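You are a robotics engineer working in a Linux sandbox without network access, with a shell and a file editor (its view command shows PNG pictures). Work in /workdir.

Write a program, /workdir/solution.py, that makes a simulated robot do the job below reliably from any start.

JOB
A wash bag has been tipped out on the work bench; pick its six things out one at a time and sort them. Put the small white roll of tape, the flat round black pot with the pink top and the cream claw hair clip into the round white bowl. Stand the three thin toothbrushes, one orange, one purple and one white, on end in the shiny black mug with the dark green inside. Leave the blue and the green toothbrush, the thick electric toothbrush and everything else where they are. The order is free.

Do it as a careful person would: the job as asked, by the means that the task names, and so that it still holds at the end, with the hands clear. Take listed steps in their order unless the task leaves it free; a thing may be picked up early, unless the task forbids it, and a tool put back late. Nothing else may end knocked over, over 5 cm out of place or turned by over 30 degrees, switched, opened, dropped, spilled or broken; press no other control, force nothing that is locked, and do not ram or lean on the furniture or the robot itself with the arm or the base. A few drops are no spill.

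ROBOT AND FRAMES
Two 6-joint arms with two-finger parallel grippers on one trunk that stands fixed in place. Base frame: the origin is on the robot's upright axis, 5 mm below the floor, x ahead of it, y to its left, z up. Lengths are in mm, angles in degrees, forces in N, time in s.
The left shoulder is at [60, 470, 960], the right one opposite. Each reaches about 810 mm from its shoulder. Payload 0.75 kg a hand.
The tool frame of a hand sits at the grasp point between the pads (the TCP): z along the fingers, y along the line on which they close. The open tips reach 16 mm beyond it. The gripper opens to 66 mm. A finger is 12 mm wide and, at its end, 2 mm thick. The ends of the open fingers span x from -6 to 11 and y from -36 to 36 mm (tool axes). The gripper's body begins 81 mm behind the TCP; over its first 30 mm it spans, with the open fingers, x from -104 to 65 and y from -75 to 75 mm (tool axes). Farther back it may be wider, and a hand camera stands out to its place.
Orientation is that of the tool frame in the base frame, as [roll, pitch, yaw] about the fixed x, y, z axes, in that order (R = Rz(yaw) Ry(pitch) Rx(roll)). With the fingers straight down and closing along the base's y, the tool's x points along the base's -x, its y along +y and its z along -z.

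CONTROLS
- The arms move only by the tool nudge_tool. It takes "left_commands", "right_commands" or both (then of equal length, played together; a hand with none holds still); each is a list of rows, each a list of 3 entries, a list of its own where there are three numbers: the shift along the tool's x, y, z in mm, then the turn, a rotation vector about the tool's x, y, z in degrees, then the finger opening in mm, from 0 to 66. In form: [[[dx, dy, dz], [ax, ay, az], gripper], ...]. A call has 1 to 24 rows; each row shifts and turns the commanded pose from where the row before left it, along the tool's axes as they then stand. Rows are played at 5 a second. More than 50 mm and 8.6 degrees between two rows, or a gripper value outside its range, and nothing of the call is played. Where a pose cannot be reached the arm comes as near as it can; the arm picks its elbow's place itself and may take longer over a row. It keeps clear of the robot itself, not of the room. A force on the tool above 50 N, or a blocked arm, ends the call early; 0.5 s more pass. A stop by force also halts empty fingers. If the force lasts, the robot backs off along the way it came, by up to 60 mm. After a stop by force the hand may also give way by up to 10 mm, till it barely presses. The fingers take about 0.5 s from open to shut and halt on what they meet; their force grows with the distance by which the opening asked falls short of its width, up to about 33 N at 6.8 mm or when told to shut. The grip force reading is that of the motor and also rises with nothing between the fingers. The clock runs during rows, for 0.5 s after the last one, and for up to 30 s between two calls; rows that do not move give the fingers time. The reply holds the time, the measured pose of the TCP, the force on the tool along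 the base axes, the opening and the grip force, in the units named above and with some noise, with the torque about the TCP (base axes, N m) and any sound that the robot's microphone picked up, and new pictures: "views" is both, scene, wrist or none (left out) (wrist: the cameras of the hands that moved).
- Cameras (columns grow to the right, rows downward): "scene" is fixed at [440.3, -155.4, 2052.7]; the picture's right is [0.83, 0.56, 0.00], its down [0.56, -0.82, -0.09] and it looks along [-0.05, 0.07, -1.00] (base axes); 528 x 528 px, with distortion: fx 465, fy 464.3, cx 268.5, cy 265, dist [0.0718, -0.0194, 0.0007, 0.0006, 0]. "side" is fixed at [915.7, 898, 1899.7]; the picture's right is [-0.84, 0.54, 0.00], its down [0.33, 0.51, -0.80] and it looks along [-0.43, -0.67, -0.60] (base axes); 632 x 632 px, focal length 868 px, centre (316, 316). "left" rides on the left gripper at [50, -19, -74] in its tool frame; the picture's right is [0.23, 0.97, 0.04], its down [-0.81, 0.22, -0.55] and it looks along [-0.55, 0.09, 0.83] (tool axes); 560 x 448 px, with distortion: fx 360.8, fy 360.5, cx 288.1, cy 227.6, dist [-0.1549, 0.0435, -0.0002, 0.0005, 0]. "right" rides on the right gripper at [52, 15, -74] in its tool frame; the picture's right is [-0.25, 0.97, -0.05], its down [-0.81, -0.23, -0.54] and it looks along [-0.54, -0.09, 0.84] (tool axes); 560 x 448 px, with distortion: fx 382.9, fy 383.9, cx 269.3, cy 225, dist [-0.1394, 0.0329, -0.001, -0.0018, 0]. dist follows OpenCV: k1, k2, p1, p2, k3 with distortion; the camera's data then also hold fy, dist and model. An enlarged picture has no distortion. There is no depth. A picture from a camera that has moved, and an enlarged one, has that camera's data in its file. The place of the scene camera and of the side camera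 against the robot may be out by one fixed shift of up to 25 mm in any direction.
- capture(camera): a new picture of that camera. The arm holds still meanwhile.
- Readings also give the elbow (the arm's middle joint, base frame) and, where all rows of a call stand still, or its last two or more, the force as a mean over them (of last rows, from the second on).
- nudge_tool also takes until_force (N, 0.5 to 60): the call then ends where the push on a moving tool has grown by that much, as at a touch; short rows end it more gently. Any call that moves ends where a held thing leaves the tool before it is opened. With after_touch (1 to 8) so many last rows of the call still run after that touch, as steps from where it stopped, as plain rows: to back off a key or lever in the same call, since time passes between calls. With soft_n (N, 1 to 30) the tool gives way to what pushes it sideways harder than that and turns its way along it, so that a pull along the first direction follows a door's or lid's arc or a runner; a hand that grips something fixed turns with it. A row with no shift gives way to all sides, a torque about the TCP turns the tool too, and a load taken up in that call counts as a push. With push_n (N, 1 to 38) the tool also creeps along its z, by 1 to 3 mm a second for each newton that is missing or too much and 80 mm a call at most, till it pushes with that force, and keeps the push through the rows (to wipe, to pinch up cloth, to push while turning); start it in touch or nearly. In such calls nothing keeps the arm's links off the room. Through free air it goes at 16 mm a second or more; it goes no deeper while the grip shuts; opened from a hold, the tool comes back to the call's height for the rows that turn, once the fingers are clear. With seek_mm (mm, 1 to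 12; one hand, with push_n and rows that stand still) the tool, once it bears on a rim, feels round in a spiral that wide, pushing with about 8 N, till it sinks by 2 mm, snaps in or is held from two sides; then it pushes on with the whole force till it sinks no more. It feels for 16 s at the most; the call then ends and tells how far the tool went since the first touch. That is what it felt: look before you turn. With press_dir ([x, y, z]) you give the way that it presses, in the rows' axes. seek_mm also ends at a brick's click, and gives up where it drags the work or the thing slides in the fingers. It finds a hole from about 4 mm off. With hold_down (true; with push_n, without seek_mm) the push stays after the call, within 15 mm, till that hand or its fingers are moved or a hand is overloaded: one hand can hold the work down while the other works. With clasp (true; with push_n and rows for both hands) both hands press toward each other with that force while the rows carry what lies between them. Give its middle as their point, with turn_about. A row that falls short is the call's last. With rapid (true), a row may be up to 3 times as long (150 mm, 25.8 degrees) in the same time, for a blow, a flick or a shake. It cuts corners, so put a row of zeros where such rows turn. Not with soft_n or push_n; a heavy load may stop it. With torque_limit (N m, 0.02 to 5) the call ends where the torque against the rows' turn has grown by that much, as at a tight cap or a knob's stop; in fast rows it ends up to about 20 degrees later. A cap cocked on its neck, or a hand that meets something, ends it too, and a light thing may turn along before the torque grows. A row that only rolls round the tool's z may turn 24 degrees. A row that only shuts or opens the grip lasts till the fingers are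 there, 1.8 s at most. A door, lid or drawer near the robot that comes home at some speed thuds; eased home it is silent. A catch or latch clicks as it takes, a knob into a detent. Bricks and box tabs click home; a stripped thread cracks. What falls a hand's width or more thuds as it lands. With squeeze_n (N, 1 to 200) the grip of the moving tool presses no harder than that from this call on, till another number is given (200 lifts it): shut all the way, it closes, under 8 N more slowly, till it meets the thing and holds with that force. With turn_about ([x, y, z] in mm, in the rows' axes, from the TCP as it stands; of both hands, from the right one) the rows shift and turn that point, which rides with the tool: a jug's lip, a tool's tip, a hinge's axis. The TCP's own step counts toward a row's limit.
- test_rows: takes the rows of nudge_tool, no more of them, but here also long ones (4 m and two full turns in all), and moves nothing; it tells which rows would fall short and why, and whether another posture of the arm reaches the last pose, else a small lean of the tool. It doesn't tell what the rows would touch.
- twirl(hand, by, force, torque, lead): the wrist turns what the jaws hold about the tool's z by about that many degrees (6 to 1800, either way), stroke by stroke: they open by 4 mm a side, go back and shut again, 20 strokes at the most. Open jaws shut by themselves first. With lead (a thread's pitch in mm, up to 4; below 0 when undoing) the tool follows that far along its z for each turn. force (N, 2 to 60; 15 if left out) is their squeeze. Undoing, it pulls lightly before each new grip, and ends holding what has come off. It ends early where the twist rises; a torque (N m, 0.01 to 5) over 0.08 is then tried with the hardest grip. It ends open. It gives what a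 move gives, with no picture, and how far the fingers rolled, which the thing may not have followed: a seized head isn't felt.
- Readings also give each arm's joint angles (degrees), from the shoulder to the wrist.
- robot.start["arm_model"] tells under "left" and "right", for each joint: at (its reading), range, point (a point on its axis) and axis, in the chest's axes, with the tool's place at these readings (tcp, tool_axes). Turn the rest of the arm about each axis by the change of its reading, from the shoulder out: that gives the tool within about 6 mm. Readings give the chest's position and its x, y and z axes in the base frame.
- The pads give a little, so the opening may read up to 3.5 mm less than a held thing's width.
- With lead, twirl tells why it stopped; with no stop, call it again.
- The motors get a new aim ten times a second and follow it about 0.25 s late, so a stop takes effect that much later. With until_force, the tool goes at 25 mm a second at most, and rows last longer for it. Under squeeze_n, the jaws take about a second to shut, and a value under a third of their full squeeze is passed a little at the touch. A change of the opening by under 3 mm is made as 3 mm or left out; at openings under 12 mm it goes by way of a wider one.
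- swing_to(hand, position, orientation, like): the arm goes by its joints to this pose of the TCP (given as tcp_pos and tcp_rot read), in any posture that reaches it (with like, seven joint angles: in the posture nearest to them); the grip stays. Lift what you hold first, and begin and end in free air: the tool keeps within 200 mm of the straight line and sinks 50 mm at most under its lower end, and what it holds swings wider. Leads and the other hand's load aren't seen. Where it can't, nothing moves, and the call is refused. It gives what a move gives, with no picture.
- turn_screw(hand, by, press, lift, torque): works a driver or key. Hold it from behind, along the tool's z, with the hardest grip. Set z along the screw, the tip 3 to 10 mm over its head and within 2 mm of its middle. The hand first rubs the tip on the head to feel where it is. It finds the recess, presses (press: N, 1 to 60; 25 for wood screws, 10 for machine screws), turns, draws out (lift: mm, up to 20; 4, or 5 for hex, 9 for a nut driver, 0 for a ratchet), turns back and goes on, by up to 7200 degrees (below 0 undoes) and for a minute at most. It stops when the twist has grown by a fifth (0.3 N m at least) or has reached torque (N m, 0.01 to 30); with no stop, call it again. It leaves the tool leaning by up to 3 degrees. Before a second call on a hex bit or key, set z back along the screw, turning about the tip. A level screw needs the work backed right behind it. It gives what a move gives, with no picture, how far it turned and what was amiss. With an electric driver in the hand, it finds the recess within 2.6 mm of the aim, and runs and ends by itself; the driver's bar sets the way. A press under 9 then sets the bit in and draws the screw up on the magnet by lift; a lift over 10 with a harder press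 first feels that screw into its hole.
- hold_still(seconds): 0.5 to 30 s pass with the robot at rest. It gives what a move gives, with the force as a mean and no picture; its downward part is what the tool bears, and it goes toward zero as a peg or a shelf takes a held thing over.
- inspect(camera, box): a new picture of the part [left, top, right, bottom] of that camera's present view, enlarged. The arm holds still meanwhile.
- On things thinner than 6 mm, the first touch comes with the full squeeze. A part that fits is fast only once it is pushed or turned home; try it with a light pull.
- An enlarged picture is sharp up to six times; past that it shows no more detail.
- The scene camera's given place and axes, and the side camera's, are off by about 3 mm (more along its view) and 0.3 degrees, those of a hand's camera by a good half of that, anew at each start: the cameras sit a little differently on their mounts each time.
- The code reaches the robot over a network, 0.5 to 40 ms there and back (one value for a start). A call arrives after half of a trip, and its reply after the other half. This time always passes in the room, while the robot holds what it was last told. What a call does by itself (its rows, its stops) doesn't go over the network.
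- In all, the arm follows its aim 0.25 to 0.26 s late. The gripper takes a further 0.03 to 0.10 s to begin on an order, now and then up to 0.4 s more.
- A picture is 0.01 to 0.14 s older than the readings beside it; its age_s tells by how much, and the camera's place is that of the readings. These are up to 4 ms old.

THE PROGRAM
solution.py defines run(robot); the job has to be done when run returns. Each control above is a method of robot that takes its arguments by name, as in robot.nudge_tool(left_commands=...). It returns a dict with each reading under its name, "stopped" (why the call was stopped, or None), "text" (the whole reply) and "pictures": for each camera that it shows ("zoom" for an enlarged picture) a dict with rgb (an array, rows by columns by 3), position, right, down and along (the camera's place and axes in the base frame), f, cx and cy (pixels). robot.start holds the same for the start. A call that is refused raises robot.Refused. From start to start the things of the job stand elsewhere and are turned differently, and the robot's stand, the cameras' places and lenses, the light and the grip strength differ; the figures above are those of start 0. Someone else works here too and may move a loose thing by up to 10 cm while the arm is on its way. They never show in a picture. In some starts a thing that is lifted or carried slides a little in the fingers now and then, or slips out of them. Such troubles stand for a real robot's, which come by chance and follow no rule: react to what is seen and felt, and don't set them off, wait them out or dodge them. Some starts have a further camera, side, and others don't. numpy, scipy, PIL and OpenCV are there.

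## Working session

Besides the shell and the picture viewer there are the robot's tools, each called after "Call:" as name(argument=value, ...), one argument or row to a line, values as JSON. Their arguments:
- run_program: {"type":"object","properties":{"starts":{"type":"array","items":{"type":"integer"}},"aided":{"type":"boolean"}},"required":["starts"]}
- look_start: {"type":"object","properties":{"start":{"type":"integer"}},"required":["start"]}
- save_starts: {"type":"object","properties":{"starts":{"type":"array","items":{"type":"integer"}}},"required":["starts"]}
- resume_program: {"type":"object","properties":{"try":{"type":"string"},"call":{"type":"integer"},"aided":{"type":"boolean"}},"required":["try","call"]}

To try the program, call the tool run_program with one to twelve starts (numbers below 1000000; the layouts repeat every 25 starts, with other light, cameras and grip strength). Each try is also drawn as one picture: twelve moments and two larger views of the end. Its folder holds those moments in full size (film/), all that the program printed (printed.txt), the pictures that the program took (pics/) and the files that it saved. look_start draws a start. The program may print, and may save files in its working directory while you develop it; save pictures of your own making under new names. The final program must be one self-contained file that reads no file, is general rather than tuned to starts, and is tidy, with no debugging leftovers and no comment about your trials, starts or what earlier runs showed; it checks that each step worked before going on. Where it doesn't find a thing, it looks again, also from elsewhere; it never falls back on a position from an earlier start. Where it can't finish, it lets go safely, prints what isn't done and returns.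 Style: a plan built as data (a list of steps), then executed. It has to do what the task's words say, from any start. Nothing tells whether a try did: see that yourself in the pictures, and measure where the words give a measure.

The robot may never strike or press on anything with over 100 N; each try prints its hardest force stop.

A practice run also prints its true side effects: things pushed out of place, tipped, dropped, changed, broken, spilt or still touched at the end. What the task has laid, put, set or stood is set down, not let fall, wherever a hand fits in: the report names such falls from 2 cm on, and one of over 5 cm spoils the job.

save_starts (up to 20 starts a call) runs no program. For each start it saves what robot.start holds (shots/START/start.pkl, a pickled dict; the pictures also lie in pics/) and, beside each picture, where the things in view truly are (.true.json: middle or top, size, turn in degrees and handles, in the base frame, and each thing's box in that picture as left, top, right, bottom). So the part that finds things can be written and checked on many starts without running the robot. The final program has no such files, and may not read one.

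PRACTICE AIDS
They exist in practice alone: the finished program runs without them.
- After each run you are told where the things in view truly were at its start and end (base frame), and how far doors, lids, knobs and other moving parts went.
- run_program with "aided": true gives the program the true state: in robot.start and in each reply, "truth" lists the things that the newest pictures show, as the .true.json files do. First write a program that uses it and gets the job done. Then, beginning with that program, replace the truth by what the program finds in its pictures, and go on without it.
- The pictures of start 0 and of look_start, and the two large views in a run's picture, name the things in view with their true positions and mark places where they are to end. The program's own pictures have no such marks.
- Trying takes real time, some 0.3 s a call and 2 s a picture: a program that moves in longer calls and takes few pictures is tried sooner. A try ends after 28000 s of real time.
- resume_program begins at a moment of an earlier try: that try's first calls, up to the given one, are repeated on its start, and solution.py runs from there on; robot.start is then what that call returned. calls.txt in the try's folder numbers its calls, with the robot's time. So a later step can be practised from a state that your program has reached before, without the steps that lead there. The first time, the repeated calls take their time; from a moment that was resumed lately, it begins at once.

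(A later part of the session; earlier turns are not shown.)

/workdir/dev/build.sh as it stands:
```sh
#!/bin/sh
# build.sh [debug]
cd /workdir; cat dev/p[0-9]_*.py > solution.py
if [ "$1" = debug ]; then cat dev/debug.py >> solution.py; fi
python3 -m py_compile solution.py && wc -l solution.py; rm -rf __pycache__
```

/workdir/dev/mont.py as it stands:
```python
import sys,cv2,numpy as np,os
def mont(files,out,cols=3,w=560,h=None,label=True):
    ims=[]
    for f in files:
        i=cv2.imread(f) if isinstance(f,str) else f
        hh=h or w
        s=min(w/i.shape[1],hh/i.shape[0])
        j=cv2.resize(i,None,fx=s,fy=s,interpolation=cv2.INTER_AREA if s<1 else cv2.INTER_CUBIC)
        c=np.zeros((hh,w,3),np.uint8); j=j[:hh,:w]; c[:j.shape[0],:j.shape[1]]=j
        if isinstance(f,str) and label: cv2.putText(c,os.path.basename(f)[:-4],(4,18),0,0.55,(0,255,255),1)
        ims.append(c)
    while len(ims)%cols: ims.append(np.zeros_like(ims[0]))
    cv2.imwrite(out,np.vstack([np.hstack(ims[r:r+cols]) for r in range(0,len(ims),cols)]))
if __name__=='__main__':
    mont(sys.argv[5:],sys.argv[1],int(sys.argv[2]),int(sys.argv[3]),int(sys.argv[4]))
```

```bash
cd /workdir && sed -n 1020,1520p solution.py
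```

```text
    widths: np.ndarray
    openings: np.ndarray


@dataclass
class Move:
    """One arm takes a thing by a grasp and sets it down: in its container, or on the bench on the way there."""
    cost: float
    arm: Arm
    thing: Thing
    approach: np.ndarray
    grasp: np.ndarray
    width: float
    opening: float
    goal: np.ndarray
    container: Thing = None


def grasps_for(thing):
    holds = np.array([astuple(hold) for hold in thing.shape.holds])
    if thing.shape.yaws:
        hold, yaw, pitch, roll = combinations(range(len(holds)), (0, 180), range(-54, 55, 9), (-10, 0, 10))
    else:
        hold, yaw, pitch, roll = combinations(range(len(holds)), range(0, 360, 15), range(-45, 46, 15), [0])
    x, tip, widths, play, costs, pad, skew = (holds[hold] * thing.scale ** np.array([1, 1, 1, 0, 0, 1, 0])).T
    openings = np.minimum(widths + 2 * play, WIDE_OPEN)
    frames = turn(Z, yaw) @ turn(X, roll) @ turn(Y, 180 + pitch) @ pose(-PAD)
    lowest = apply(frames, FINGERTIP_OUTLINE)[..., 2].min(axis=1) - np.abs(frames[:, 2, 1]) * openings / 2
    slant = np.square(pitch / 50) ** 2 if thing.name in BRUSHES else np.square(pitch / 40)
    costs = costs + slant + np.square(roll / 12) + ramp(pitch, 0, -90)
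    pinches = pose(np.outer(x, X) + np.outer(np.maximum(tip - lowest, pad), Z))
    return Grasps(pinches @ turn(Z, skew) @ frames, pinches @ frames, costs, widths, openings)


def bowl_goals(thing, bowl, terrain):
    """Poses on the bowl's floor or on what lies there; low ones by the wall leave room for more."""
    room = max(0.56 * bowl.radius - thing.radius, 8)
    spots = np.vstack([np.zeros(3), circle(room, count=8), circle(room + 9, count=8)])
    tips = np.concatenate([turn(X, (0, -18, 18)), turn(Y, (-18, 18))])
    spot, yaw, tip = combinations(range(len(spots)), range(0, 360, 30), range(len(tips)))
    frames = pose(bowl.place + spots[spot]) @ turn(Z, yaw) @ tips[tip]
    points = apply(frames, thing.at(pose()).cloud(8))
    ground = np.maximum(terrain.heights[terrain.index(points)], FLOOR)
    rise = np.max(terrain.level + ground - points[..., 2], axis=1) + 1
    return pose(np.outer(rise, Z)) @ frames, (rise - FLOOR) / 10 + 0.6 * (spot == 0) + 0.5 * (tip > 0)


def mug_goals(brush, mug, terrain):
    """Poses with the foot just above the mug's floor and the handle close to the rim that it is to lean on."""
    heading, back, aside, spin = combinations(range(0, 360, 20), (-6, 6, 16), (-18, -9, 0, 9, 18), (-40, 0, 40))
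    frames = pose(4 * Z) @ standing(brush, mug, heading, back, aside, gap=10, spin=spin)
    crowding = terrain.crowding(frames, brush.at(pose()).cloud(15), 8)
    return frames, 2 * crowding ** 2 + np.square(spin / 60) + np.square(np.hypot(back, aside) / 26)


def bench_goals(thing, terrain):
    """Poses on bare wood, well away from the bench's edge and from other things."""
    x, y, yaw = combinations(range(300, 601, 35), range(-500, 301, 40), range(0, 360, 30))
    frames = pose(np.c_[x, y, np.full(len(x), terrain.level + 1)]) @ turn(Z, yaw)
    return frames[terrain.roomy[terrain.index(apply(frames, thing.at(pose()).cloud(15)[::3]))].all(axis=1)]


def efforts(arm, terrain, frames, grasps, opening, bound=HOPELESS):
    """The cost of holding a thing at each pose (rows) by each grasp (columns); infinite past the bound."""
    result = np.full((len(frames), len(grasps)), np.inf)
    points, gaps = gripper_points(opening)
    on_finger = points[:, 2] >= FINGER_SECTIONS[-1, 0]
    for rows in np.array_split(np.arange(len(frames)), len(frames) // 40 + 1):
        tools = frames[rows, None] @ grasps
        joints = arm.joints_for(tools)
        slack = np.minimum(joints - JOINT_LOW, JOINT_HIGH - joints).min(axis=-1)
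        costs = 1.5 * ramp(slack, 12, 0) ** 2 + np.square(joints[..., 3] / 90)
        hopeful = (slack > 0) & (costs <= np.broadcast_to(bound, result.shape)[rows])
        fingers, body = (terrain.crowding(tools[hopeful], points[part], gaps[part]) for part in (on_finger, ~on_finger))
        costs[hopeful] += 8 * np.maximum(fingers, body) ** 3 + 16 * body ** 8
        result[rows] = np.where(hopeful, costs, np.inf)
    return result


def pick_costs(arm, terrain, thing, grasps, failures):
    """The cost of each grasp where the thing lies, with the fingers open and shut; more if it has failed."""
    tools = thing.frame @ grasps.approaches
    costs = grasps.costs + np.square(tools[:, 2, 1] / 0.3)
    for both in set(zip(grasps.widths, grasps.openings)):
        alike = (grasps.widths == both[0]) & (grasps.openings == both[1])
        costs[alike] += np.maximum(*(efforts(arm, terrain, pose()[None], tools[alike], one)[0] for one in both))
    for failure in failures:
        costs += 3 * ramp(np.linalg.norm(difference(tools, failure) / np.repeat((30, 0.7), 3), axis=1), 1, 0)
    return costs


def choose_move(thing, container, arms, terrain, failures):
    """The cheapest next move: straight into the container, or to a place from which that is easy."""
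    def cheapest(arm, ends, frames, into):
        totals = picks[arm] + ends
        end, k = np.unravel_index(totals.argmin(), totals.shape)
        return Move(totals.min(), arm, thing, grasps.approaches[k], grasps.frames[k], grasps.widths[k],
                    grasps.openings[k], frames[end], into)

    grasps = grasps_for(thing)
    opening = grasps.openings.max()
    goals, goal_costs = (mug_goals if container.name == 'mug' else bowl_goals)(thing, container, terrain)
    bound = 4 + goal_costs.min() - goal_costs[:, None] - grasps.costs / 2
    picks, finishes, moves = {}, {}, []
    for arm in arms:
        ends = goal_costs[:, None] + efforts(arm, terrain, goals, grasps.frames, opening, bound)
        picks[arm], finishes[arm] = pick_costs(arm, terrain, thing, grasps, failures), grasps.costs + ends.min(axis=0)
        moves.append(cheapest(arm, ends, goals, container))
    spots = bench_goals(thing, terrain)
    least = RELAY_COST + np.min(list(picks.values())) + np.min(list(finishes.values()))
    if len(spots) and least < min(move.cost for move in moves):
        visits = {arm: efforts(arm, terrain, spots, grasps.frames, opening, 1.0) for arm in arms}
        onward = np.min([visits[arm] + finishes[arm] for arm in arms], axis=(0, 2))
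        onward += RELAY_COST + np.linalg.norm(spots[:, :3, 3] - thing.place, axis=1) / 400
        moves += [cheapest(arm, visits[arm] + onward[:, None], spots, None) for arm in arms]
    best = min(moves, key=lambda move: move.cost)
    if best.cost > HOPELESS:
        print(f'there is no safe way to bring the {thing.name} to the {container.name}')
        return None
    return best


def choose_rest(move, terrain):
    """A begun move changed to put its thing down again: on free wood nearby, or else where it came from."""
    spots = np.concatenate([[move.thing.frame], bench_goals(move.thing, terrain)])
    costs = efforts(move.arm, terrain, spots, move.grasp[None], move.opening)[:, 0]
    costs[0] += RELAY_COST
    best = np.argmin(costs + np.linalg.norm(spots[:, :3, 3] - move.arm.tool[:3, 3], axis=1) / 400)
    return replace(move, goal=spots[best], container=None)


# ------------------------------------------------------------------ the plan

@dataclass(frozen=True)
class Step:
    thing: str
    container: str
    after: str = None  # a thing that may lie on this one


PLAN = [
    Step('tape', 'bowl'),
    Step('pot', 'bowl'),
    Step('clip', 'bowl'),
    Step('orange toothbrush', 'mug', after='tape'),
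    Step('purple toothbrush', 'mug', after='tape'),
    Step('white toothbrush', 'mug', after='tape'),
]
PASSES = 4
MOVES_PER_STEP = 5
HOVER = 50
LETTING_GO = 12  # how much wider than a thing the fingers open, at least, to let it go
SQUEEZES = {'clip': 6}  # a harder grip would force its jaws open


class Bench:
    """What is where, as the newest view of the scene camera shows it."""

    def __init__(self, view):
        self.view = view
        self.loose = {}  # things that stand on the bench, by name
        self.stored = {}  # things that were seen to arrive in their containers
        self.last = {}  # every thing as it was last seen or let go
        self.strangers = np.zeros(view.seen.shape, bool)  # cells of things that aren't part of the job
        self.update(view, None)
        self.strangers = grown(clutter_cells(view, self.things()), 6)

    def things(self, without=None):
        return [thing for name, thing in {**self.loose, **self.stored}.items() if name != without]

    def terrain(self, without=None):
        return Terrain(self.view, self.clutter, self.things(without))

    def update(self, view, handled):
        """Take in a new view; only the thing that was handled since the last one can have got into a container."""
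        old_view, before = self.view, dict(self.last)
        self.view, self.loose = view, {}
        self.strangers &= ~view.wood
        for name in SHAPES:
            if name not in self.stored:
                self.look_for(name, view, lenient=name in CONTAINERS)
        off_bench = {handled, *self.stored} - self.loose.keys()
        for step in PLAN:
            if step.thing in off_bench and step.container in before and step.container in self.loose:
                self.look_into(self.loose[step.container], before[step.thing], before[step.container], old_view)
        for name in sorted(SHAPES, key=lambda name: name in self.stored):
            if name not in self.loose:
                self.look_for(name, view, lenient=name not in self.stored)
        self.even_out_brushes()
        self.rest_tape()
        self.last.update({**self.loose, **self.stored})
        self.clutter = clutter_heights(view, clutter_cells(view, self.things()))

    def look_for(self, name, view, lenient=False):
        """Note a thing as loose if a view shows it on the bench."""
        taken = grown(covered(view, self.things(without=name)), 1) | (self.strangers & (name in self.last))
        if name == 'mug' and name in self.last:
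            taken |= np.max([view.colours[colour] for colour in ('orange', 'purple', 'white')], axis=0) > 0.5
        thing = Finder(view, taken).find(name, self.last.get(name), lenient)
        if thing and self.has_room_for(thing):
            self.loose[name] = self.last[name] = thing
            self.stored.pop(name, None)

    def has_room_for(self, thing):
        """A thing can't lie where the mug stands, or where the scene camera sees bare wood."""
        mug, cloud = self.last.get('mug'), thing.cloud(8)
        if mug and thing.name != 'mug' and np.linalg.norm((cloud - mug.place)[:, :2], axis=1).min() < 0.75 * mug.radius:
            return False
        return self.view.sample(self.view.wood.astype(np.float32), cloud).mean() < 0.5

    def even_out_brushes(self):
        """The brushes are equally long; one that looks short has a hidden or faint foot."""
        brushes = [self.loose[name] for name in BRUSHES if name in self.loose]
        for brush in brushes:
            whole = replace(brush, scale=max(brush.scale, np.median([other.scale for other in brushes])))
            self.loose[brush.name] = whole.at(brush.frame @ pose((brush.radius - whole.radius) * X))

    def rest_tape(self):
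        """Raise and tilt the tape onto the brushes under it."""
        view, tape = self.view, self.loose.get('tape')
        if tape and not tape.shape.yaws:
            brushes = [self.loose[name] for name in BRUSHES if name in self.loose]
            rise = resting(tape, view.level, brushes).place[2] - view.level
            place = view.point(view.cells(tape.place + tape.height * Z), tape.height + rise)
            self.loose['tape'] = resting(tape.at(pose(place)), view.level, brushes)

    def look_into(self, container, thing, old_container, old_view):
        """A thing that has left the bench is stored once something new shows in its container."""
        arrived = thing.name not in self.stored
        if arrived and new_area((old_view, self.view), (old_container, container)) < 600:
            return
        if container.name == 'mug':
            lying = [other for other in self.loose.values() if other is not container]
            thing = Finder(self.view, covered(self.view, lying) | self.strangers).in_mug(thing, container)
        elif arrived:
            others = [other for name, other in self.stored.items() if name not in BRUSHES]
            inside = np.linalg.norm((thing.place - container.place)[:2]) < 0.7 * container.radius
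            thing = resting(thing if inside else thing.at(container.frame), self.view.level + FLOOR, others)
        else:
            thing = thing.nudged(*(container.place - old_container.place)[:2])
        self.stored[thing.name] = thing

    def keep_off(self, thing):
        """Treat the surroundings of a thing that has been moved as taken, till the next view."""
        row, column = (thing.place[:2] - self.view.corner) / 2
        near = 2 * np.hypot(*(np.indices(self.clutter.shape).T - (row, column)).T) < thing.radius + 100
        self.clutter[near] = np.maximum(self.clutter[near], 1.7 * thing.height)


class Job:
    def __init__(self, robot):
        self.robot = robot
        self.scene = Picture.of(robot.start['pictures']['scene'])
        self.arms = [Arm(robot, side) for side in SHOULDERS]
        self.bench = None
        self.carrying = None  # the move whose thing is in the fingers
        self.failures = []  # tool poses of the grasps that led to trouble
        self.doubts = []  # places where a close look did not show what was expected

    def is_done(self, step):
        return self.bench is not None and step.thing in self.bench.stored

    # Looking

    def pixels_for(self, length):
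        """About how many of the scene camera's pixels a length on the bench spans."""
        return length * self.scene.data['f'] / (self.scene.eye[2] - np.mean(LEVEL_RANGE))

    def zoom(self, corner, size):
        corner = np.clip(corner, 0, np.array(self.scene.data['rgb'].shape[1::-1]) - 1 - size)
        box = np.r_[corner, corner + size].astype(int).tolist()
        return Picture.of(self.robot.inspect(camera='scene', box=box)['pictures']['zoom'])

    def scene_tiles(self):
        """Enlarged pictures of the scene camera that cover the work area."""
        pixels = self.scene.project(np.transpose(combinations(range(260, 780, 20), range(-640, 520, 20), LEVEL_RANGE)))
        pixels = pixels[((pixels > 0) & (pixels < self.scene.data['rgb'].shape[1::-1])).all(axis=1)]
        size = self.pixels_for(400)
        edges = [np.linspace(low, high - size, int((high - low) / (size - 6)) + 1)
                 for low, high in zip(pixels.min(axis=0), pixels.max(axis=0))]
        return [self.zoom(corner, size) for corner in np.transpose(combinations(*edges))
                if ((pixels > corner) & (pixels < corner + size)).all(axis=1).sum() > 10]

    def get_bearings(self):
        """Find the bench's level and how far off each arm's readings and camera are."""
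        for arm in self.arms:
            arm.follow([arm.parked])
        tiles = self.scene_tiles()
        view = BenchView(tiles, np.mean(LEVEL_RANGE))
        for arm in self.arms:
            looks = []
            for joints in arm.lookouts:
                arm.follow([joints])
                looks.append((arm.snapshot(), arm.joints))
            arm.follow([arm.parked])
            arm.mount = pose(mount_error([snapshot for snapshot, _ in looks], arm.opening)) @ looks[0][0].frame
            for tilt in np.radians([(0, 0), (0, 0), (3.5, 0), (-3.5, 0), (0, 3.5), (0, -3.5)]):
                for look in list(looks):
                    if self.locate_roughly(arm, view, *look, tilt):
                        looks = [other for other in looks if other is not look]
                        depth = (view.eye[2] - view.level) * calibrate(self.arms, view.eye, free_scale=True)
                        view = BenchView(tiles, view.eye[2] - depth)
        if not any(arm.sightings for arm in self.arms):
            raise Trouble('neither hand could find its place over the bench')
        self.arms = [arm for arm in self.arms if arm.sightings]
        self.bench = Bench(view)

    def locate_roughly(self, arm, view, snapshot, joints, tilt):
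        """Match a snapshot whose pose is hardly known yet; tells whether that worked."""
        picture = arm.posed(snapshot, joints)
        ray = (picture.eye - view.eye) / (picture.eye - view.eye)[2]
        rises = (-14, 0, 14) if any(other.sightings for other in self.arms) else range(-98, 99, 14)
        yaws = np.radians((-2, 0, 2) if arm.sightings else range(-6, 7, 2))
        guesses = [displaced(picture.frame, np.r_[rise * ray, tilt, yaw]) for rise in rises for yaw in yaws]
        return arm.sight(GrainMatcher(view, picture).search(guesses, 60), joints)

    def survey(self, handled):
        self.bench.update(BenchView(self.scene_tiles(), self.bench.view.level, self.bench.view.bench), handled)

    def close_look(self, arm):
        """A picture of the hand's camera, which also improves what is known of the arm's errors."""
        snapshot = arm.snapshot()
        picture = arm.posed(snapshot, arm.joints)
        if arm.sight(GrainMatcher(self.bench.view, picture).search([picture.frame], 8), arm.joints, leeway=10):
            calibrate([arm], self.scene.eye, free_scale=False)
        return arm.posed(snapshot, arm.joints)

    def look_around(self, name):
        """Look with the hands' cameras for a thing that the scene camera doesn't show."""
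        bench = self.bench
        for arm in self.arms:
            arm.grip = WIDE_OPEN
            for joints in arm.lookouts:
                if name not in bench.loose:
                    arm.follow([joints])
                    bench.look_for(name, BenchView([self.close_look(arm)], bench.view.level, bench.view.bench))
            self.clear_hands()

    def confirmed(self, thing, pictures, least):
        """The thing as close pictures show it, or None if they don't tell; it is trouble if its outline is missing."""
        edges = Edges(*pictures)
        snapped = edges.snapped(thing, 4.5)
        support, visible = edges.support(snapped)
        seen_again = any(np.linalg.norm(thing.place - place) < 8 for place in self.doubts)
        if (least - support) * visible > 0.05 and not seen_again:
            self.doubts.append(thing.place)
            self.bench.keep_off(thing)
            raise Trouble(f'the {thing.name} is no longer where it was')
        return snapped if visible > 0.2 and support > 0.6 else None

    def confirmed_under(self, arm, container):
        """The same for a container that a hand is over."""
        size = self.pixels_for(300)
        overhead = self.zoom(self.scene.project(container.place + container.height * Z) - size / 2, size)
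        return self.confirmed(container, [self.close_look(arm), arm.without_hand(overhead)], least=0.68)

    # Acting

    def pick(self, move):
        """Take a move's thing and lift it."""
        arm = move.arm
        arm.grip = move.opening
        hover = shifted(arm.joints_for(move.thing.frame @ move.approach), HOVER * Z)
        arm.follow(route(arm, self.bench.terrain(), hover))
        thing = self.confirmed(move.thing, [self.close_look(arm)], least=0.53) or move.thing
        tool = thing.frame @ move.approach
        over_top = thing.place[2] + thing.height + 8 - (tool @ pose(PAD))[2, 3]
        arm.creep(tool, over_top, tolerance=min((move.opening - move.width) / 8, 1.5), rounds=4)
        arm.creep(tool, above=4)
        arm.creep(tool, tolerance=1.2, rounds=3)
        if np.linalg.norm(arm.miss(tool)) > 7:
            raise Trouble(f'the fingers did not get down beside the {thing.name}')
        self.carrying = move
        arm.set_grip(0, squeeze_n=SQUEEZES.get(thing.name, 200))
        if not EMPTY_GRIP < arm.opening < move.opening - 2:
            self.let_go()
            raise Trouble(f'the fingers did not close on the {thing.name}')
        self.carrying = replace(move, thing=thing, grasp=move.grasp @ pose(-arm.miss(tool) @ tool[:3, :3] * (1, 0, 1)))
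        arm.lift(HOVER * Z)

    def put(self, move):
        """Carry a move's thing over its goal, set it down there and let go."""
        arm, thing, container, tool = move.arm, move.thing, move.container, move.goal @ move.grasp
        held, width = thing.at(np.linalg.inv(move.grasp)), arm.opening
        on_end = container is not None and thing.name in BRUSHES
        point = held.frame[:3] @ (-held.radius, 0, 4.5, 1) if on_end else PAD
        above = container.height + (40 if on_end else 20) if container else HOVER
        hover = shifted(arm.joints_for(tool), above * Z, point)
        arm.follow(route(arm, self.bench.terrain(without=thing.name), hover, held.cloud(15)[::3]), pace=0.8)
        if arm.opening < (width - 2 if on_end else EMPTY_GRIP):
            raise Trouble(f'the {thing.name} has slipped in the fingers')
        hidden = container and not self.confirmed_under(arm, container)
        arm.creep(tool, above - 18, tolerance=3, rounds=2, point=point)
        attempt(lambda: arm.lower(tool, np.arange(10, above - 30, 40 if on_end else 20)[::-1], point))
        if container:
            depth = container.place[2] + container.height - apply(arm.tool, held.cloud(8))[:, 2].min()
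            if np.linalg.norm(arm.miss(tool, point)) > (38 if depth > 8 else 15):
                raise Trouble(f'the {thing.name} did not get down into the {container.name}')
        if hidden:
            self.confirmed_under(arm, container)
        self.bench.last[thing.name] = thing.at(arm.tool @ held.frame)
        self.let_go()

    def let_go(self):
        """Open the fingers till they press on nothing; draw them back along themselves, then up."""
        arm = self.carrying.arm
        arm.relax()
        arm.set_grip(max(self.carrying.opening, arm.opening + LETTING_GO))
        while arm.grip_force > 1.5 and arm.grip < WIDE_OPEN:
            arm.set_grip(arm.grip + LETTING_GO)
        self.carrying = None
        arm.lift(5 * Z - 40 * arm.tool[:3, 2], 35 * Z)

    def make(self, move):
        self.pick(move)
        self.put(self.carrying)

    def clear_hands(self):
        """Set down whatever is still held, and take the arms out of the way."""
        move = self.carrying
        if move:
            move.arm.set_grip(0)
            if move.arm.opening > EMPTY_GRIP:
                self.put(choose_rest(move, self.bench.terrain(without=move.thing.name)))
            self.carrying = None
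        for arm in self.arms:
            if not np.allclose(arm.aim, arm.parked):
                arm.follow(route(arm, self.bench.terrain(), arm.parked))

    def give_up(self):
        """Lower whatever is still held onto what lies under it, and let go there."""
        move = self.carrying
        if move:
            held = move.thing.at(move.arm.tool @ np.linalg.inv(move.grasp))
            gap = held.cloud(8)[:, 2].min() - self.bench.view.level
            attempt(lambda: move.arm.lower(pose(-gap * Z) @ move.arm.tool, np.arange(10, gap, 20)[::-1], PAD))
            attempt(self.let_go)

    def next_move(self, step):
        """The move that brings a step's thing into its container or nearer to it, if there is one."""
        for name in (step.thing, step.container):
            if name not in self.bench.loose:
                attempt(lambda: self.look_around(name))
            if name not in self.bench.loose:
                print(f'the {name} is not in sight')
                return None
        return choose_move(self.bench.loose[step.thing], self.bench.loose[step.container], self.arms,
                           self.bench.terrain(without=step.thing), self.failures)

    def carry_out(self, step, choosy):
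        """Work on a step till a fresh view shows it done, or no move is left.

        When choosy, an awkward move is put off: clearing the other things may make room for a better one.
        """
        for _ in range(MOVES_PER_STEP):
            if self.is_done(step) or (choosy and step.after in self.bench.loose):
                return
            move = self.next_move(step)
            if choosy and move and move.cost > AWKWARD:
                return
            if move and not attempt(lambda: self.make(move)):
                self.failures.append(move.thing.frame @ move.approach)
            insist(self.clear_hands)
            self.survey(handled=move and step.thing)
            if not move:
                return


def attempt(action):
    """Do something and tell whether it went without trouble."""
    try:
        action()
    except Trouble as trouble:
        print(trouble)
        return False
    return True


def insist(action):
    """Do something without which the job can't go on; the trouble of the last try is passed on."""
    if not any(attempt(action) for _ in range(3)):
        action()


def run(robot):
    job = Job(robot)
    try:
        insist(job.get_bearings)
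        for number in range(PASSES):
            for step in PLAN:
                job.carry_out(step, choosy=number == 0)
    except (Trouble, robot.Refused) as trouble:
        print(f'giving up: {trouble}')
        job.give_up()
    for step in PLAN:
        if not job.is_done(step):
            print(f'not done: the {step.thing} is not in the {step.container}')
```

```bash
cd /workdir && cat dev/common.py; cat dev/st.py; cat dev/t22.py; cat dev/debug.py; ls runs/027_start509/pics | head -80 | tr '\n' ' '
```

```text
import sys,pickle,glob,time,json
sys.path.insert(0,'/workdir/dev')
from mont import mont
for _f in sorted(glob.glob('/workdir/dev/p[0-9]_*.py')): exec(compile(open(_f).read(),_f,'exec'))
np.set_printoptions(suppress=True,precision=1,linewidth=200)
RUNS=[f'/workdir/runs/006_start{r}' for r in (1,2,6,13,16,20,24,36)]
def load(run):
    log=pickle.load(open(run+'/log.pkl','rb'))
    tiles=[Picture.of(r['pictures']['zoom']) for k,h,r in log if k=='zoom']
    zb=[t for t in log[0][2]['truth'] if t['name']=='toothbrush'][0]['foot_top_z'][0]
    return log,tiles,zb
def bgr(v): return np.clip(np.exp(v.logs)-8,0,255).astype(np.uint8)[...,::-1].copy()
def rpose(r,h): return pose(r[h+'_tcp_pos'],Rotation.from_euler('xyz',r[h+'_tcp_rot'],degrees=True).as_matrix())
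def loadlog(run):
    log=pickle.load(open(f'/workdir/runs/{run}/log.pkl','rb'))
    for n,k,r in log:
        for p in r['pictures'].values(): p['rgb']=cv2.imdecode(p['rgb'],1)
    return log
import re
def surveys(log):
    out=[];cur=[]
    for i,(n,k,r) in enumerate(log+[('x',0,0)]):
        if n=='inspect': cur.append(r)
        else:
            if len(cur)>2: out.append((i,cur))
            cur=[]
    return out
def truths(replies):
    out={}
    for r in replies:
        for t in r.get('truth') or []: out[(t['name'],tuple(t.get('centre',())))]=t
    return list(out.values())
# state(run,call) -> arms, view, things, clutter of a logged survey
exec(open('/workdir/dev/common.py').read())
def mk(d): return Thing(d[0],SHAPES[d[0]][d[1]],d[2],d[3])
_C={}
def state(run,c):
    if run not in _C: _C.clear(); _C[run]=loadlog(run)
    log=_C[run]; txt=open(f'/workdir/runs/{run}/debug.txt').read()
    class R: start=log[0][2]
    arms=[Arm(R,s) for s in SHOULDERS]
    for a,e in zip(arms,re.findall(r'array\(\[([^]]*)\]',[l for l in txt.splitlines() if 'bearings' in l][0])): a.errors=np.array(e.split(','),float)
    i,rs=[s for s in surveys(log) if s[0]<=c+1][-1]; r=[r for n,k,r in log[i-1:] if 'things' in r][0]
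    v=BenchView([Picture.of(r['pictures']['zoom']) for r in rs],r['level']); T={x[0]:mk(x) for x in r['things']}
    return arms,v,T,clutter_heights(v,clutter_cells(v,list(T.values())))
# t22.py RUN call [RUN call..]: bench view with logged things at a survey
exec(open('/workdir/dev/common.py').read())
def mk(d): return Thing(d[0],SHAPES[d[0]][d[1]],d[2],d[3])
ims=[]; a=sys.argv[1:]
for run,c in zip(a[::2],a[1::2]):
    log=loadlog(run); i,rs=min(surveys(log),key=lambda s:abs(s[0]-int(c)))
    r=[r for n,k,r in log[i-1:] if 'things' in r][0]
    v=BenchView([Picture.of(r['pictures']['zoom']) for r in rs],r['level']); im=bgr(v)
    for x in map(mk,r['things']):
        cs,_=cv2.findContours(covered(v,[x]).astype(np.uint8),0,1); cv2.drawContours(im,cs,-1,(0,255,0),1)
    ims.append(im[90:470,200:1000])
cv2.imwrite('/tmp/a.png',np.vstack(ims))


# ---- DEBUG (dev builds only)
import pickle as _pk, time as _tm, traceback as _tb
np.set_printoptions(suppress=True, precision=1, linewidth=220)
_LOG = []; _TXT = []; _CLK = [0, 0]
def _say(*a): _TXT.append('[%d %.0fs] ' % (_CLK[1], _CLK[0]) + ' '.join(str(x) for x in a))
def _wrap(owner, name, after):
    get = (lambda: owner[name]) if isinstance(owner, dict) else (lambda: getattr(owner, name))
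    try: f = get()
    except (KeyError, AttributeError): return
    def g(*a, **k):
        t = _tm.process_time(); r = f(*a, **k)
        try: after(r, _tm.process_time() - t, *a, **k)
        except Exception: _say('hook failed', name, _tb.format_exc()[-300:])
        return r
    owner.__setitem__(name, g) if isinstance(owner, dict) else setattr(owner, name, g)
def _slim(r):
    r = dict(r)
    r['pictures'] = {k: {**p, 'rgb': cv2.imencode('.png', np.ascontiguousarray(p['rgb']))[1]} for k, p in (r.get('pictures') or {}).items()}
    return r
class _Spy:
    def __init__(s, robot): s._r = robot; s.start = robot.start; s.Refused = robot.Refused; _LOG.append(('start', {}, _slim(robot.start)))
    def __getattr__(s, name):
        def f(**k):
            r = getattr(s._r, name)(**k); _CLK[0] = r.get('clock', _CLK[0]); _CLK[1] += 1
            _LOG.append((name, k, _slim(r)))
            if r.get('stopped'): _say('STOPPED', r['stopped'])
            for l in r['text'].splitlines():
                if 'sound' in l.lower() or 'heard' in l.lower(): _say('SOUND', l[:200])
            return r
        return f
def _yaw(t): return round(float(np.degrees(np.arctan2(t.frame[1, 0], t.frame[0, 0]))))
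_G = globals()
_wrap(Arm, 'sight', lambda r, t, s, m, j, **k: _say('sight', s.side, r, '%.2f' % m[0], difference(m[1] @ np.linalg.inv(s.mount), s.tool_at(j)) * np.r_[1, 1, 1, [57.3] * 3]))
_wrap(Job, 'get_bearings', lambda r, t, s: _say('bearings %.1fs level %.1f' % (t, s.bench.view.level), [(len(a.sightings), a.errors) for a in s.arms]))
def _tdump(x): return (x.name, [sh is x.shape for sh in SHAPES[x.name]].index(True), x.frame, x.scale)
def _upd(r, t, s, *a):
    _say('view %.1fs' % t, ' '.join('%s%s%s%s/%d' % (x.name[:4], '*' * (x.name in s.stored), '~' * _tdump(x)[1], (x.place - s.view.level * Z).round().astype(int).tolist(), _yaw(x)) for x in s.things()).replace(', ', ','))
    _LOG[-1][2]['things'] = [_tdump(x) for x in s.things()]; _LOG[-1][2]['level'] = s.view.level
_wrap(Bench, 'update', _upd)
_wrap(_G, 'new_area', lambda r, t, v, c: _say('  new_area', c[0].name, r))
_wrap(_G, 'choose_move', lambda m, t, th, *a: m and _say('MOVE', th.name, m.arm.side, 'final' if m.container else 'relay', 'cost %.1f %.1fs' % (m.cost, t), 'grasp', (m.grasp @ pose(PAD))[:3, 3], m.grasp[:3, 2].round(2).tolist(), 'open %.0f' % m.opening, 'q', m.arm.joints_for(th.frame @ m.approach).round(), m.arm.joints_for(m.goal @ m.grasp).round(), 'goal', m.goal[:3, 3].round()))
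_wrap(Arm, 'creep', lambda r, t, s, tool, above=0, tolerance=0, point=PAD, **k: _say('  creep', round(above), 'miss', s.miss(tool, point) + above * Z, 'turn', np.degrees(difference(tool, s.tool)[3:])))
_wrap(Arm, 'set_grip', lambda r, t, s, o, **k: _say('  grip', round(o), '->', s.opening))
_wrap(Edges, 'snapped', lambda r, t, s, th, *a: _say('  snapped', th.name, r.place - th.place, '%.2f vis %.2f' % s.support(r), 'was %.2f' % s.support(th)[0]))
_JOB = []
_wrap(Job, '__init__', lambda r, t, s, *a: _JOB.append(s))
def _snap(r, t, s):
    l = _JOB[0].carrying
    _LOG[-1][2]['state'] = dict(side=s.side, tool=s.tool, mount=s.mount, load=l and (_tdump(l.thing), l.grasp))
_wrap(Arm, 'snapshot', _snap)
_PEEK = False
def _peek(r, t, s, w, *a, **k):
    if _PEEK and _JOB[0].carrying and len(w) == 3: s.snapshot()
_wrap(Arm, 'follow', _peek)
_wrap(Arm, 'set_grip', lambda r, t, s, o, **k: _PEEK and k and s.snapshot())
_print = print
def print(*a): _say('PRINT', *a); _print(*a)
_run = run
def run(robot):
    try: _run(_Spy(robot))
    except Exception: _say(_tb.format_exc()); raise
    finally:
        import resource; _say('cpu %.0f' % _tm.process_time(), 'rss', resource.getrusage(0).ru_maxrss // 1024)
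        open('debug.txt', 'w').write('\n'.join(_TXT) + '\n'); _pk.dump(_LOG, open('log.pkl', 'wb'))
000_left.json 000_left.png 000_right.json 000_right.png 000_scene.json 000_scene.png 000_side.json 000_side.png 003_zoom.json 003_zoom.png 004_zoom.json 004_zoom.png 005_zoom.json 005_zoom.png 006_zoom.json 006_zoom.png 007_zoom.json 007_zoom.png 008_zoom.json 008_zoom.png 011_left.json 011_left.png 013_left.json 013_left.png 016_left.json 016_left.png 018_left.json 018_left.png 023_right.json 023_right.png 025_right.json 025_right.png 028_right.json 028_right.png 030_right.json 030_right.png 033_zoom.json 033_zoom.png 035_zoom.json 035_zoom.png 036_zoom.json 036_zoom.png 037_zoom.json 037_zoom.png 038_zoom.json 038_zoom.png 039_zoom.json 039_zoom.png 042_left.json 042_left.png 055_zoom.json 055_zoom.png 056_zoom.json 056_zoom.png 057_zoom.json 057_zoom.png 058_zoom.json 058_zoom.png 059_zoom.json 059_zoom.png 060_zoom.json 060_zoom.png 063_left.json 063_left.png 075_zoom.json 075_zoom.png 076_left.json 076_left.png 088_zoom.json 088_zoom.png 089_zoom.json 089_zoom.png 090_zoom.json 090_zoom.png 091_zoom.json 091_zoom.png 092_zoom.json 092_zoom.png 093_zoom.json 093_zoom.png 
```

```bash
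cd /workdir && sh dev/build.sh debug
```

```text
1582 solution.py
```

Call:
run_program(
  starts=[509],
  aided=true,
)

```text
start 509: the program ran to its end; ended at 393 s after 254 calls; force stops 0; side effects: none; picture: runs/028_start509/film.png
truly, at the start (base frame, mm): tape roll middle [459.0, -77.0, 918.0], turned 67.0 degrees; washing bowl middle [398.0, 143.0, 939.0], turned 148.0 degrees; gel pot middle [368.0, -44.0, 915.0], turned 11.0 degrees; hair clip middle [339.0, -123.0, 927.0], turned 162.0 degrees; toothbrush middle [516.0, -108.0, 913.0], turned 84.0 degrees; tooth mug middle [420.0, -441.0, 957.0], turned 44.0 degrees; toothbrush middle [483.0, -120.0, 913.0], turned 88.0 degrees; toothbrush middle [443.0, -132.0, 913.0], turned 98.0 degrees; fifth hair clip jaw middle [346.0, -108.0, 926.0], turned to -0.0 degrees (shut 0.0, open 45.0); cleaning cloth middle [433.0, 490.0, 908.0], its own corners [[530.0, 419.0, 908.0], [504.0, 581.0, 908.0], [341.0, 558.0, 908.0], [367.0, 396.0, 908.0]], 100% lying open; folded glasses middle [482.0, 675.0, 926.0], turned -101.0 degrees; pill crusher lever middle [623.0, -385.0, 1005.0], turned to -75.0 degrees (shut -75.0, open 0.0); battery tester slider middle [631.0, -174.0, 935.0], slid to -0.0 (shut 0.0, open 15.0)
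truly, at the end (base frame, mm): tape roll middle [432.0, 140.0, 929.0], turned -16.0 degrees; washing bowl middle [400.0, 142.0, 939.0], turned 148.0 degrees; gel pot middle [392.0, 132.0, 919.0], turned -17.0 degrees; hair clip middle [339.0, -123.0, 927.0], turned 162.0 degrees; toothbrush middle [447.0, -428.0, 995.0], turned 13.0 degrees; tooth mug middle [421.0, -441.0, 957.0], turned 44.0 degrees; toothbrush middle [397.0, -450.0, 991.0], turned -125.0 degrees; toothbrush middle [440.0, -452.0, 992.0], turned -3.0 degrees; cleaning cloth middle [433.0, 490.0, 908.0], its own corners [[530.0, 419.0, 908.0], [504.0, 581.0, 908.0], [341.0, 558.0, 908.0], [367.0, 396.0, 908.0]], 100% lying open; pill crusher lever middle [623.0, -385.0, 1005.0], turned to -75.0 degrees (shut -75.0, open 0.0); tablet middle [613.0, -613.0, 912.0], turned -125.0 degrees; pill crusher middle [602.0, -419.0, 927.0], turned -32.0 degrees; tablet middle [632.0, -586.0, 912.0], turned -125.0 degrees
truly, parts that move: fifth hair clip jaw turns from 0 (shut) to 45 (open) degrees: -0 at the start, -0 to -0 on the way, -0 at the end; pill crusher lever turns from -75 (shut) to 0 (open) degrees: -75 at the start, -75 to -75 on the way, -75 at the end; battery tester slider slides from 0 (shut) to 15 (open) mm: -0 at the start, -0 to -0 on the way, -0 at the end
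there is no safe way to bring the tape to the bowl
there is no safe way to bring the tape to the bowl
the clip is no longer where it was
there is no safe way to bring the clip to the bowl
the orange toothbrush is no longer where it was
there is no safe way to bring the clip to the bowl
there is no safe way to bring the clip to the bowl
not done: the clip is not in the bowl
```

```bash
cd /workdir && grep -v "creep" runs/028_start509/debug.txt | cut -c1-260 | head -80; OMP_NUM_THREADS=1 python3 dev/t22.py 028_start509 8 028_start509 240
```

```text
[17 20s] sight left False 0.53 [-12.3  25.  -23.2   0.8   1.1   1.6]
[17 20s] sight left True 0.55 [-15.   25.6 -22.4   0.8   1.1   1.7]
[17 20s] sight left True 0.76 [ 3.3  2.6 -1.4  0.1  0.1  0.1]
[17 20s] sight left True 0.77 [ 3.1  1.7 -0.8  0.4  0.4 -0. ]
[17 20s] sight left False 0.54 [-1.  -1.9 -1.2 -0.3 -0.  -0.1]
[17 20s] sight left False 0.54 [-1.  -1.8 -1.2 -0.3 -0.  -0.1]
[17 20s] sight left False 0.54 [-1.  -1.8 -1.2 -0.3 -0.  -0.1]
[17 20s] sight left False 0.54 [-1.  -2.  -1.2 -0.2 -0.  -0.1]
[17 20s] sight left False 0.54 [-1.  -1.9 -1.2 -0.3 -0.  -0.1]
[26 46s] sight right True 0.68 [-4.8  0.2  4.6  0.8  2.4  4.9]
[26 46s] sight right True 0.64 [-3.3  0.7  0.5 -0.   0.2 -0. ]
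[26 46s] sight right True 0.68 [ 2.8  2.3  1.  -0.1 -0.2  0. ]
[26 46s] sight right True 0.76 [ 0.4  0.8 -0.4 -0.2 -0.   0.1]
[26 46s] view 6.4s bowl[396,152,0]/20 mug[418,-436,0]/23 pot[366,-36,0]/2 purp[481,-113,0]/88 whit[515,-101,0]/84 tape~~[693,-234,0]/62 oran[442,-126,0]/98 clip~[460,-69,0]/-2
[26 46s] bearings 22.8s level 908.3 [(3, array([ 0.3,  0.1,  0. ,  0.3,  1.5, -1.3,  1.5,  5. ,  6.4])), (4, array([-0.5, -0.1, -0.1,  3.1,  1.7, -4. ,  5.2, -0.1,  5.8]))]
[26 46s] PRINT there is no safe way to bring the tape to the bowl
[32 46s] view 3.6s bowl[396,152,0]/20 mug[418,-436,0]/23 pot[366,-36,0]/2 purp[481,-113,0]/88 whit[515,-101,0]/84 tape~~[693,-237,0]/72 oran[442,-126,0]/98 clip~[460,-69,0]/-2
[32 46s] MOVE pot left final cost 3.3 1.3s grasp [0.  0.  8.4] [-0.07, -0.25, -0.97] open 66 q [-56.  46.  45. -12.  77.  50.] [-41.  24.  81. -16.  75.  99.] goal [378. 133. 923.]
[34 69s] sight left True 0.65 [-0.7  2.8 -1.9 -0.2 -0.4 -0.1]
[34 69s]   snapped pot [-0.  -1.9  0. ] 0.94 vis 0.93 was 0.80
[39 74s]   grip 0 -> 59.3
[43 79s] sight left False 0.08 [17.7  0.4 24.3  4.5  3.4 -5.6]
[43 79s]   snapped bowl [-0.1  0.   0. ] 0.76 vis 1.14 was 0.76
[50 86s]   grip 71 -> 66.0
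[58 93s]   new_area bowl 6248
[58 93s] view 3.6s bowl[395,151,0]/18 mug[418,-436,0]/23 purp[481,-113,0]/88 whit[515,-101,0]/84 tape~~[692,-237,0]/74 oran[442,-126,0]/98 clip~[460,-69,0]/-2 pot*[377,133,4]/0
[58 93s] MOVE clip right relay cost 11.5 0.6s grasp [ 0.   0.  10.4] [0.0, 0.0, -1.0] open 58 q [46. 49. 40. -3. 90. 51.] [56. 43. 51. -3. 85. -0.] goal [370. -20. 909.]
[58 93s] PRINT there is no safe way to bring the tape to the bowl
[64 93s] view 3.8s bowl[395,151,0]/18 mug[418,-436,0]/23 purp[481,-113,0]/88 whit[515,-102,0]/84 tape~~[692,-236,0]/73 oran[442,-126,0]/98 clip~[460,-69,0]/-2 pot*[377,133,4]/0
[64 93s] MOVE clip right relay cost 11.5 0.7s grasp [ 0.   0.  10.4] [0.0, 0.0, -1.0] open 58 q [46. 49. 40. -3. 90. 51.] [56. 43. 51. -3. 85. -0.] goal [370. -20. 909.]
[66 110s] sight right True 0.67 [-0.1 -0.3  0.2  0.4  0.3  0.2]
[66 110s]   snapped clip [0.9 0.1 0. ] 0.40 vis 0.92 was 0.39
[66 110s] PRINT the clip is no longer where it was
[73 115s]   new_area bowl 0
[73 115s] view 4.4s bowl[395,151,0]/18 mug[418,-436,0]/23 purp[481,-113,0]/88 whit[515,-102,0]/84 tape~~[692,-237,0]/73 oran[442,-126,0]/98 clip~[461,-69,0]/-166 pot*[377,133,4]/0
[73 115s] MOVE clip right relay cost 14.7 0.7s grasp [ 0.   0.  15.3] [-0.16, 0.17, -0.97] open 54 q [ 51.  46.  44. -17.  87.  39.] [  52.   46.   44.    9.   93. -155.] goal [370. -20. 909.]
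[75 126s] sight right True 0.68 [-1.7  0.5  2.  -0.4  0.5 -0.8]
[75 126s]   snapped clip [-1.1 -0.   0. ] 0.35 vis 0.92 was 0.34
[79 130s]   grip 0 -> 45.4
[87 145s]   grip 57 -> 57.4
[96 155s]   new_area bowl 0
[96 155s] view 1.5s bowl[395,151,0]/18 mug[418,-436,0]/23 oran[441,-124,0]/98 purp[482,-113,0]/88 whit[515,-102,0]/84 tape~[380,-12,0]/0 clip[697,-232,0]/56 pot*[377,133,4]/0
[96 155s] PRINT there is no safe way to bring the clip to the bowl
[102 155s] view 1.7s bowl[395,151,0]/18 mug[418,-436,0]/23 oran[441,-124,0]/98 purp[482,-113,0]/88 whit[515,-102,0]/84 tape~[380,-12,0]/0 clip[695,-235,0]/76 pot*[377,133,4]/0
[102 155s] MOVE orange toothbrush right relay cost 4.4 3.1s grasp [5.2 0.  7.9] [0.45, -0.0, -0.89] open 26 q [ 34.  26.  85.  25.  59. 107.] [  37.    7.  114.  -28.   38. -123.] goal [ 440. -260.  909.]
[104 170s] sight right True 0.63 [ 0.7  2.8 -1.  -0.3 -0.1  0.2]
[104 170s]   snapped orange toothbrush [ 0.6 -0.1  0. ] 0.10 vis 0.81 was 0.09
[104 170s] PRINT the orange toothbrush is no longer where it was
[111 175s] view 2.6s bowl[395,151,0]/18 mug[418,-436,0]/23 oran[418,-169,0]/96 purp[482,-113,0]/88 whit[515,-102,0]/84 tape~[380,-12,0]/0 clip[695,-235,0]/76 pot*[377,133,4]/0
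[111 175s] MOVE orange toothbrush right relay cost 3.8 3.2s grasp [5.2 0.  7.9] [0.45, -0.0, -0.89] open 26 q [ 30.  17.  99.  27.  55. 103.] [  37.    6.  114.  -28.   38. -123.] goal [ 440. -260.  909.]
[113 185s] sight right True 0.73 [ 0.2  2.4 -1.  -0.1  0.   0.2]
[113 185s]   snapped orange toothbrush [-0.2  0.2  0. ] 0.93 vis 0.83 was 0.93
[117 189s]   grip 0 -> 11.9
[126 208s]   grip 26 -> 25.9
[135 217s] view 1.6s bowl[395,151,0]/18 mug[418,-436,0]/23 oran[439,-259,0]/0 purp[482,-113,0]/88 whit[514,-102,0]/84 tape~[380,-12,0]/0 clip[698,-233,0]/58 pot*[377,133,4]/0
[135 217s] MOVE orange toothbrush right final cost 0.2 2.7s grasp [21.   0.   7.9] [-0.45, 0.0, -0.89] open 26 q [ 24.  40.  60.   8. 103.  28.] [  8. -20. 126. -14.  30.  19.] goal [ 450. -436. 1005.]
[137 226s] sight right True 0.71 [-1.6 -0.7 -2.   0.1  0.1  0.1]
[137 226s]   snapped orange toothbrush [-0.   0.6  0. ] 0.93 vis 0.66 was 0.86
[142 231s]   grip 0 -> 11.6
[146 237s] sight right False 0.00 [ 0.  0.  0.  0.  0. -0.]
[146 237s]   snapped mug [0.2 0.2 0. ] 0.93 vis 0.93 was 0.93
[153 244s]   grip 26 -> 25.6
[161 249s]   new_area mug 3198
[161 249s] view 3.5s bowl[395,151,0]/18 mug[419,-436,0]/21 purp[482,-113,0]/88 whit[515,-102,0]/84 tape~[380,-12,0]/0 clip[695,-235,0]/76 pot*[377,133,4]/0 oran*[455,-439,86]/8
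[161 249s] MOVE purple toothbrush right final cost 4.1 1.0s grasp [32.8  0.   8.3] [0.0, -0.17, -0.98] open 23 q [ 46.  43.  51. -11.  78. -37.] [ 36.  13. 107. -62. 108. 142.] goal [ 394. -450. 1005.]
[163 260s] sight right True 0.80 [ 1.3 -3.9 -0.7  0.4  0.1  0.3]
[163 260s]   snapped purple toothbrush [-1.1 -0.8  0. ] 0.93 vis 0.29 was 0.66
[167 264s]   grip 0 -> 10.9
[172 275s] sight right False 0.00 [ 0.  0.  0.  0. -0.  0.]
[172 275s]   snapped mug [0.1 0.1 0. ] 0.94 vis 0.93 was 0.94
[179 282s]   grip 23 -> 23.8
[187 289s]   new_area mug 4203
[187 289s] view 4.8s bowl[395,151,0]/18 mug[419,-436,0]/25 whit[515,-102,0]/84 tape~[380,-12,0]/0 clip[695,-235,0]/76 pot*[377,133,4]/0 oran*[448,-444,81]/0 purp*[389,-453,84]/-136
[187 289s] MOVE white toothbrush right final cost 6.7 0.7s grasp [32.8  0.   9. ] [0.16, -0.17, -0.97] open 23 q [ 43.  46.  46.  -4.  73. -39.] [ 38.  21. 109. -84. 103. 126.] goal [ 449. -431. 1008.]
[189 300s] sight right True 0.78 [ 1.5 -0.8 -1.3  0.6 -0.   0.6]
[189 300s]   snapped white toothbrush [-1.1  0.8  0. ] 0.94 vis 0.32 was 0.60
[193 305s]   grip 0 -> 10.9
[198 315s] sight right False 0.00 [ 0.  0.  0.  0. -0.  0.]
[198 315s]   snapped mug [0.3 0.2 0. ] 0.96 vis 0.59 was 0.95
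[205 322s]   grip 23 -> 22.8
```

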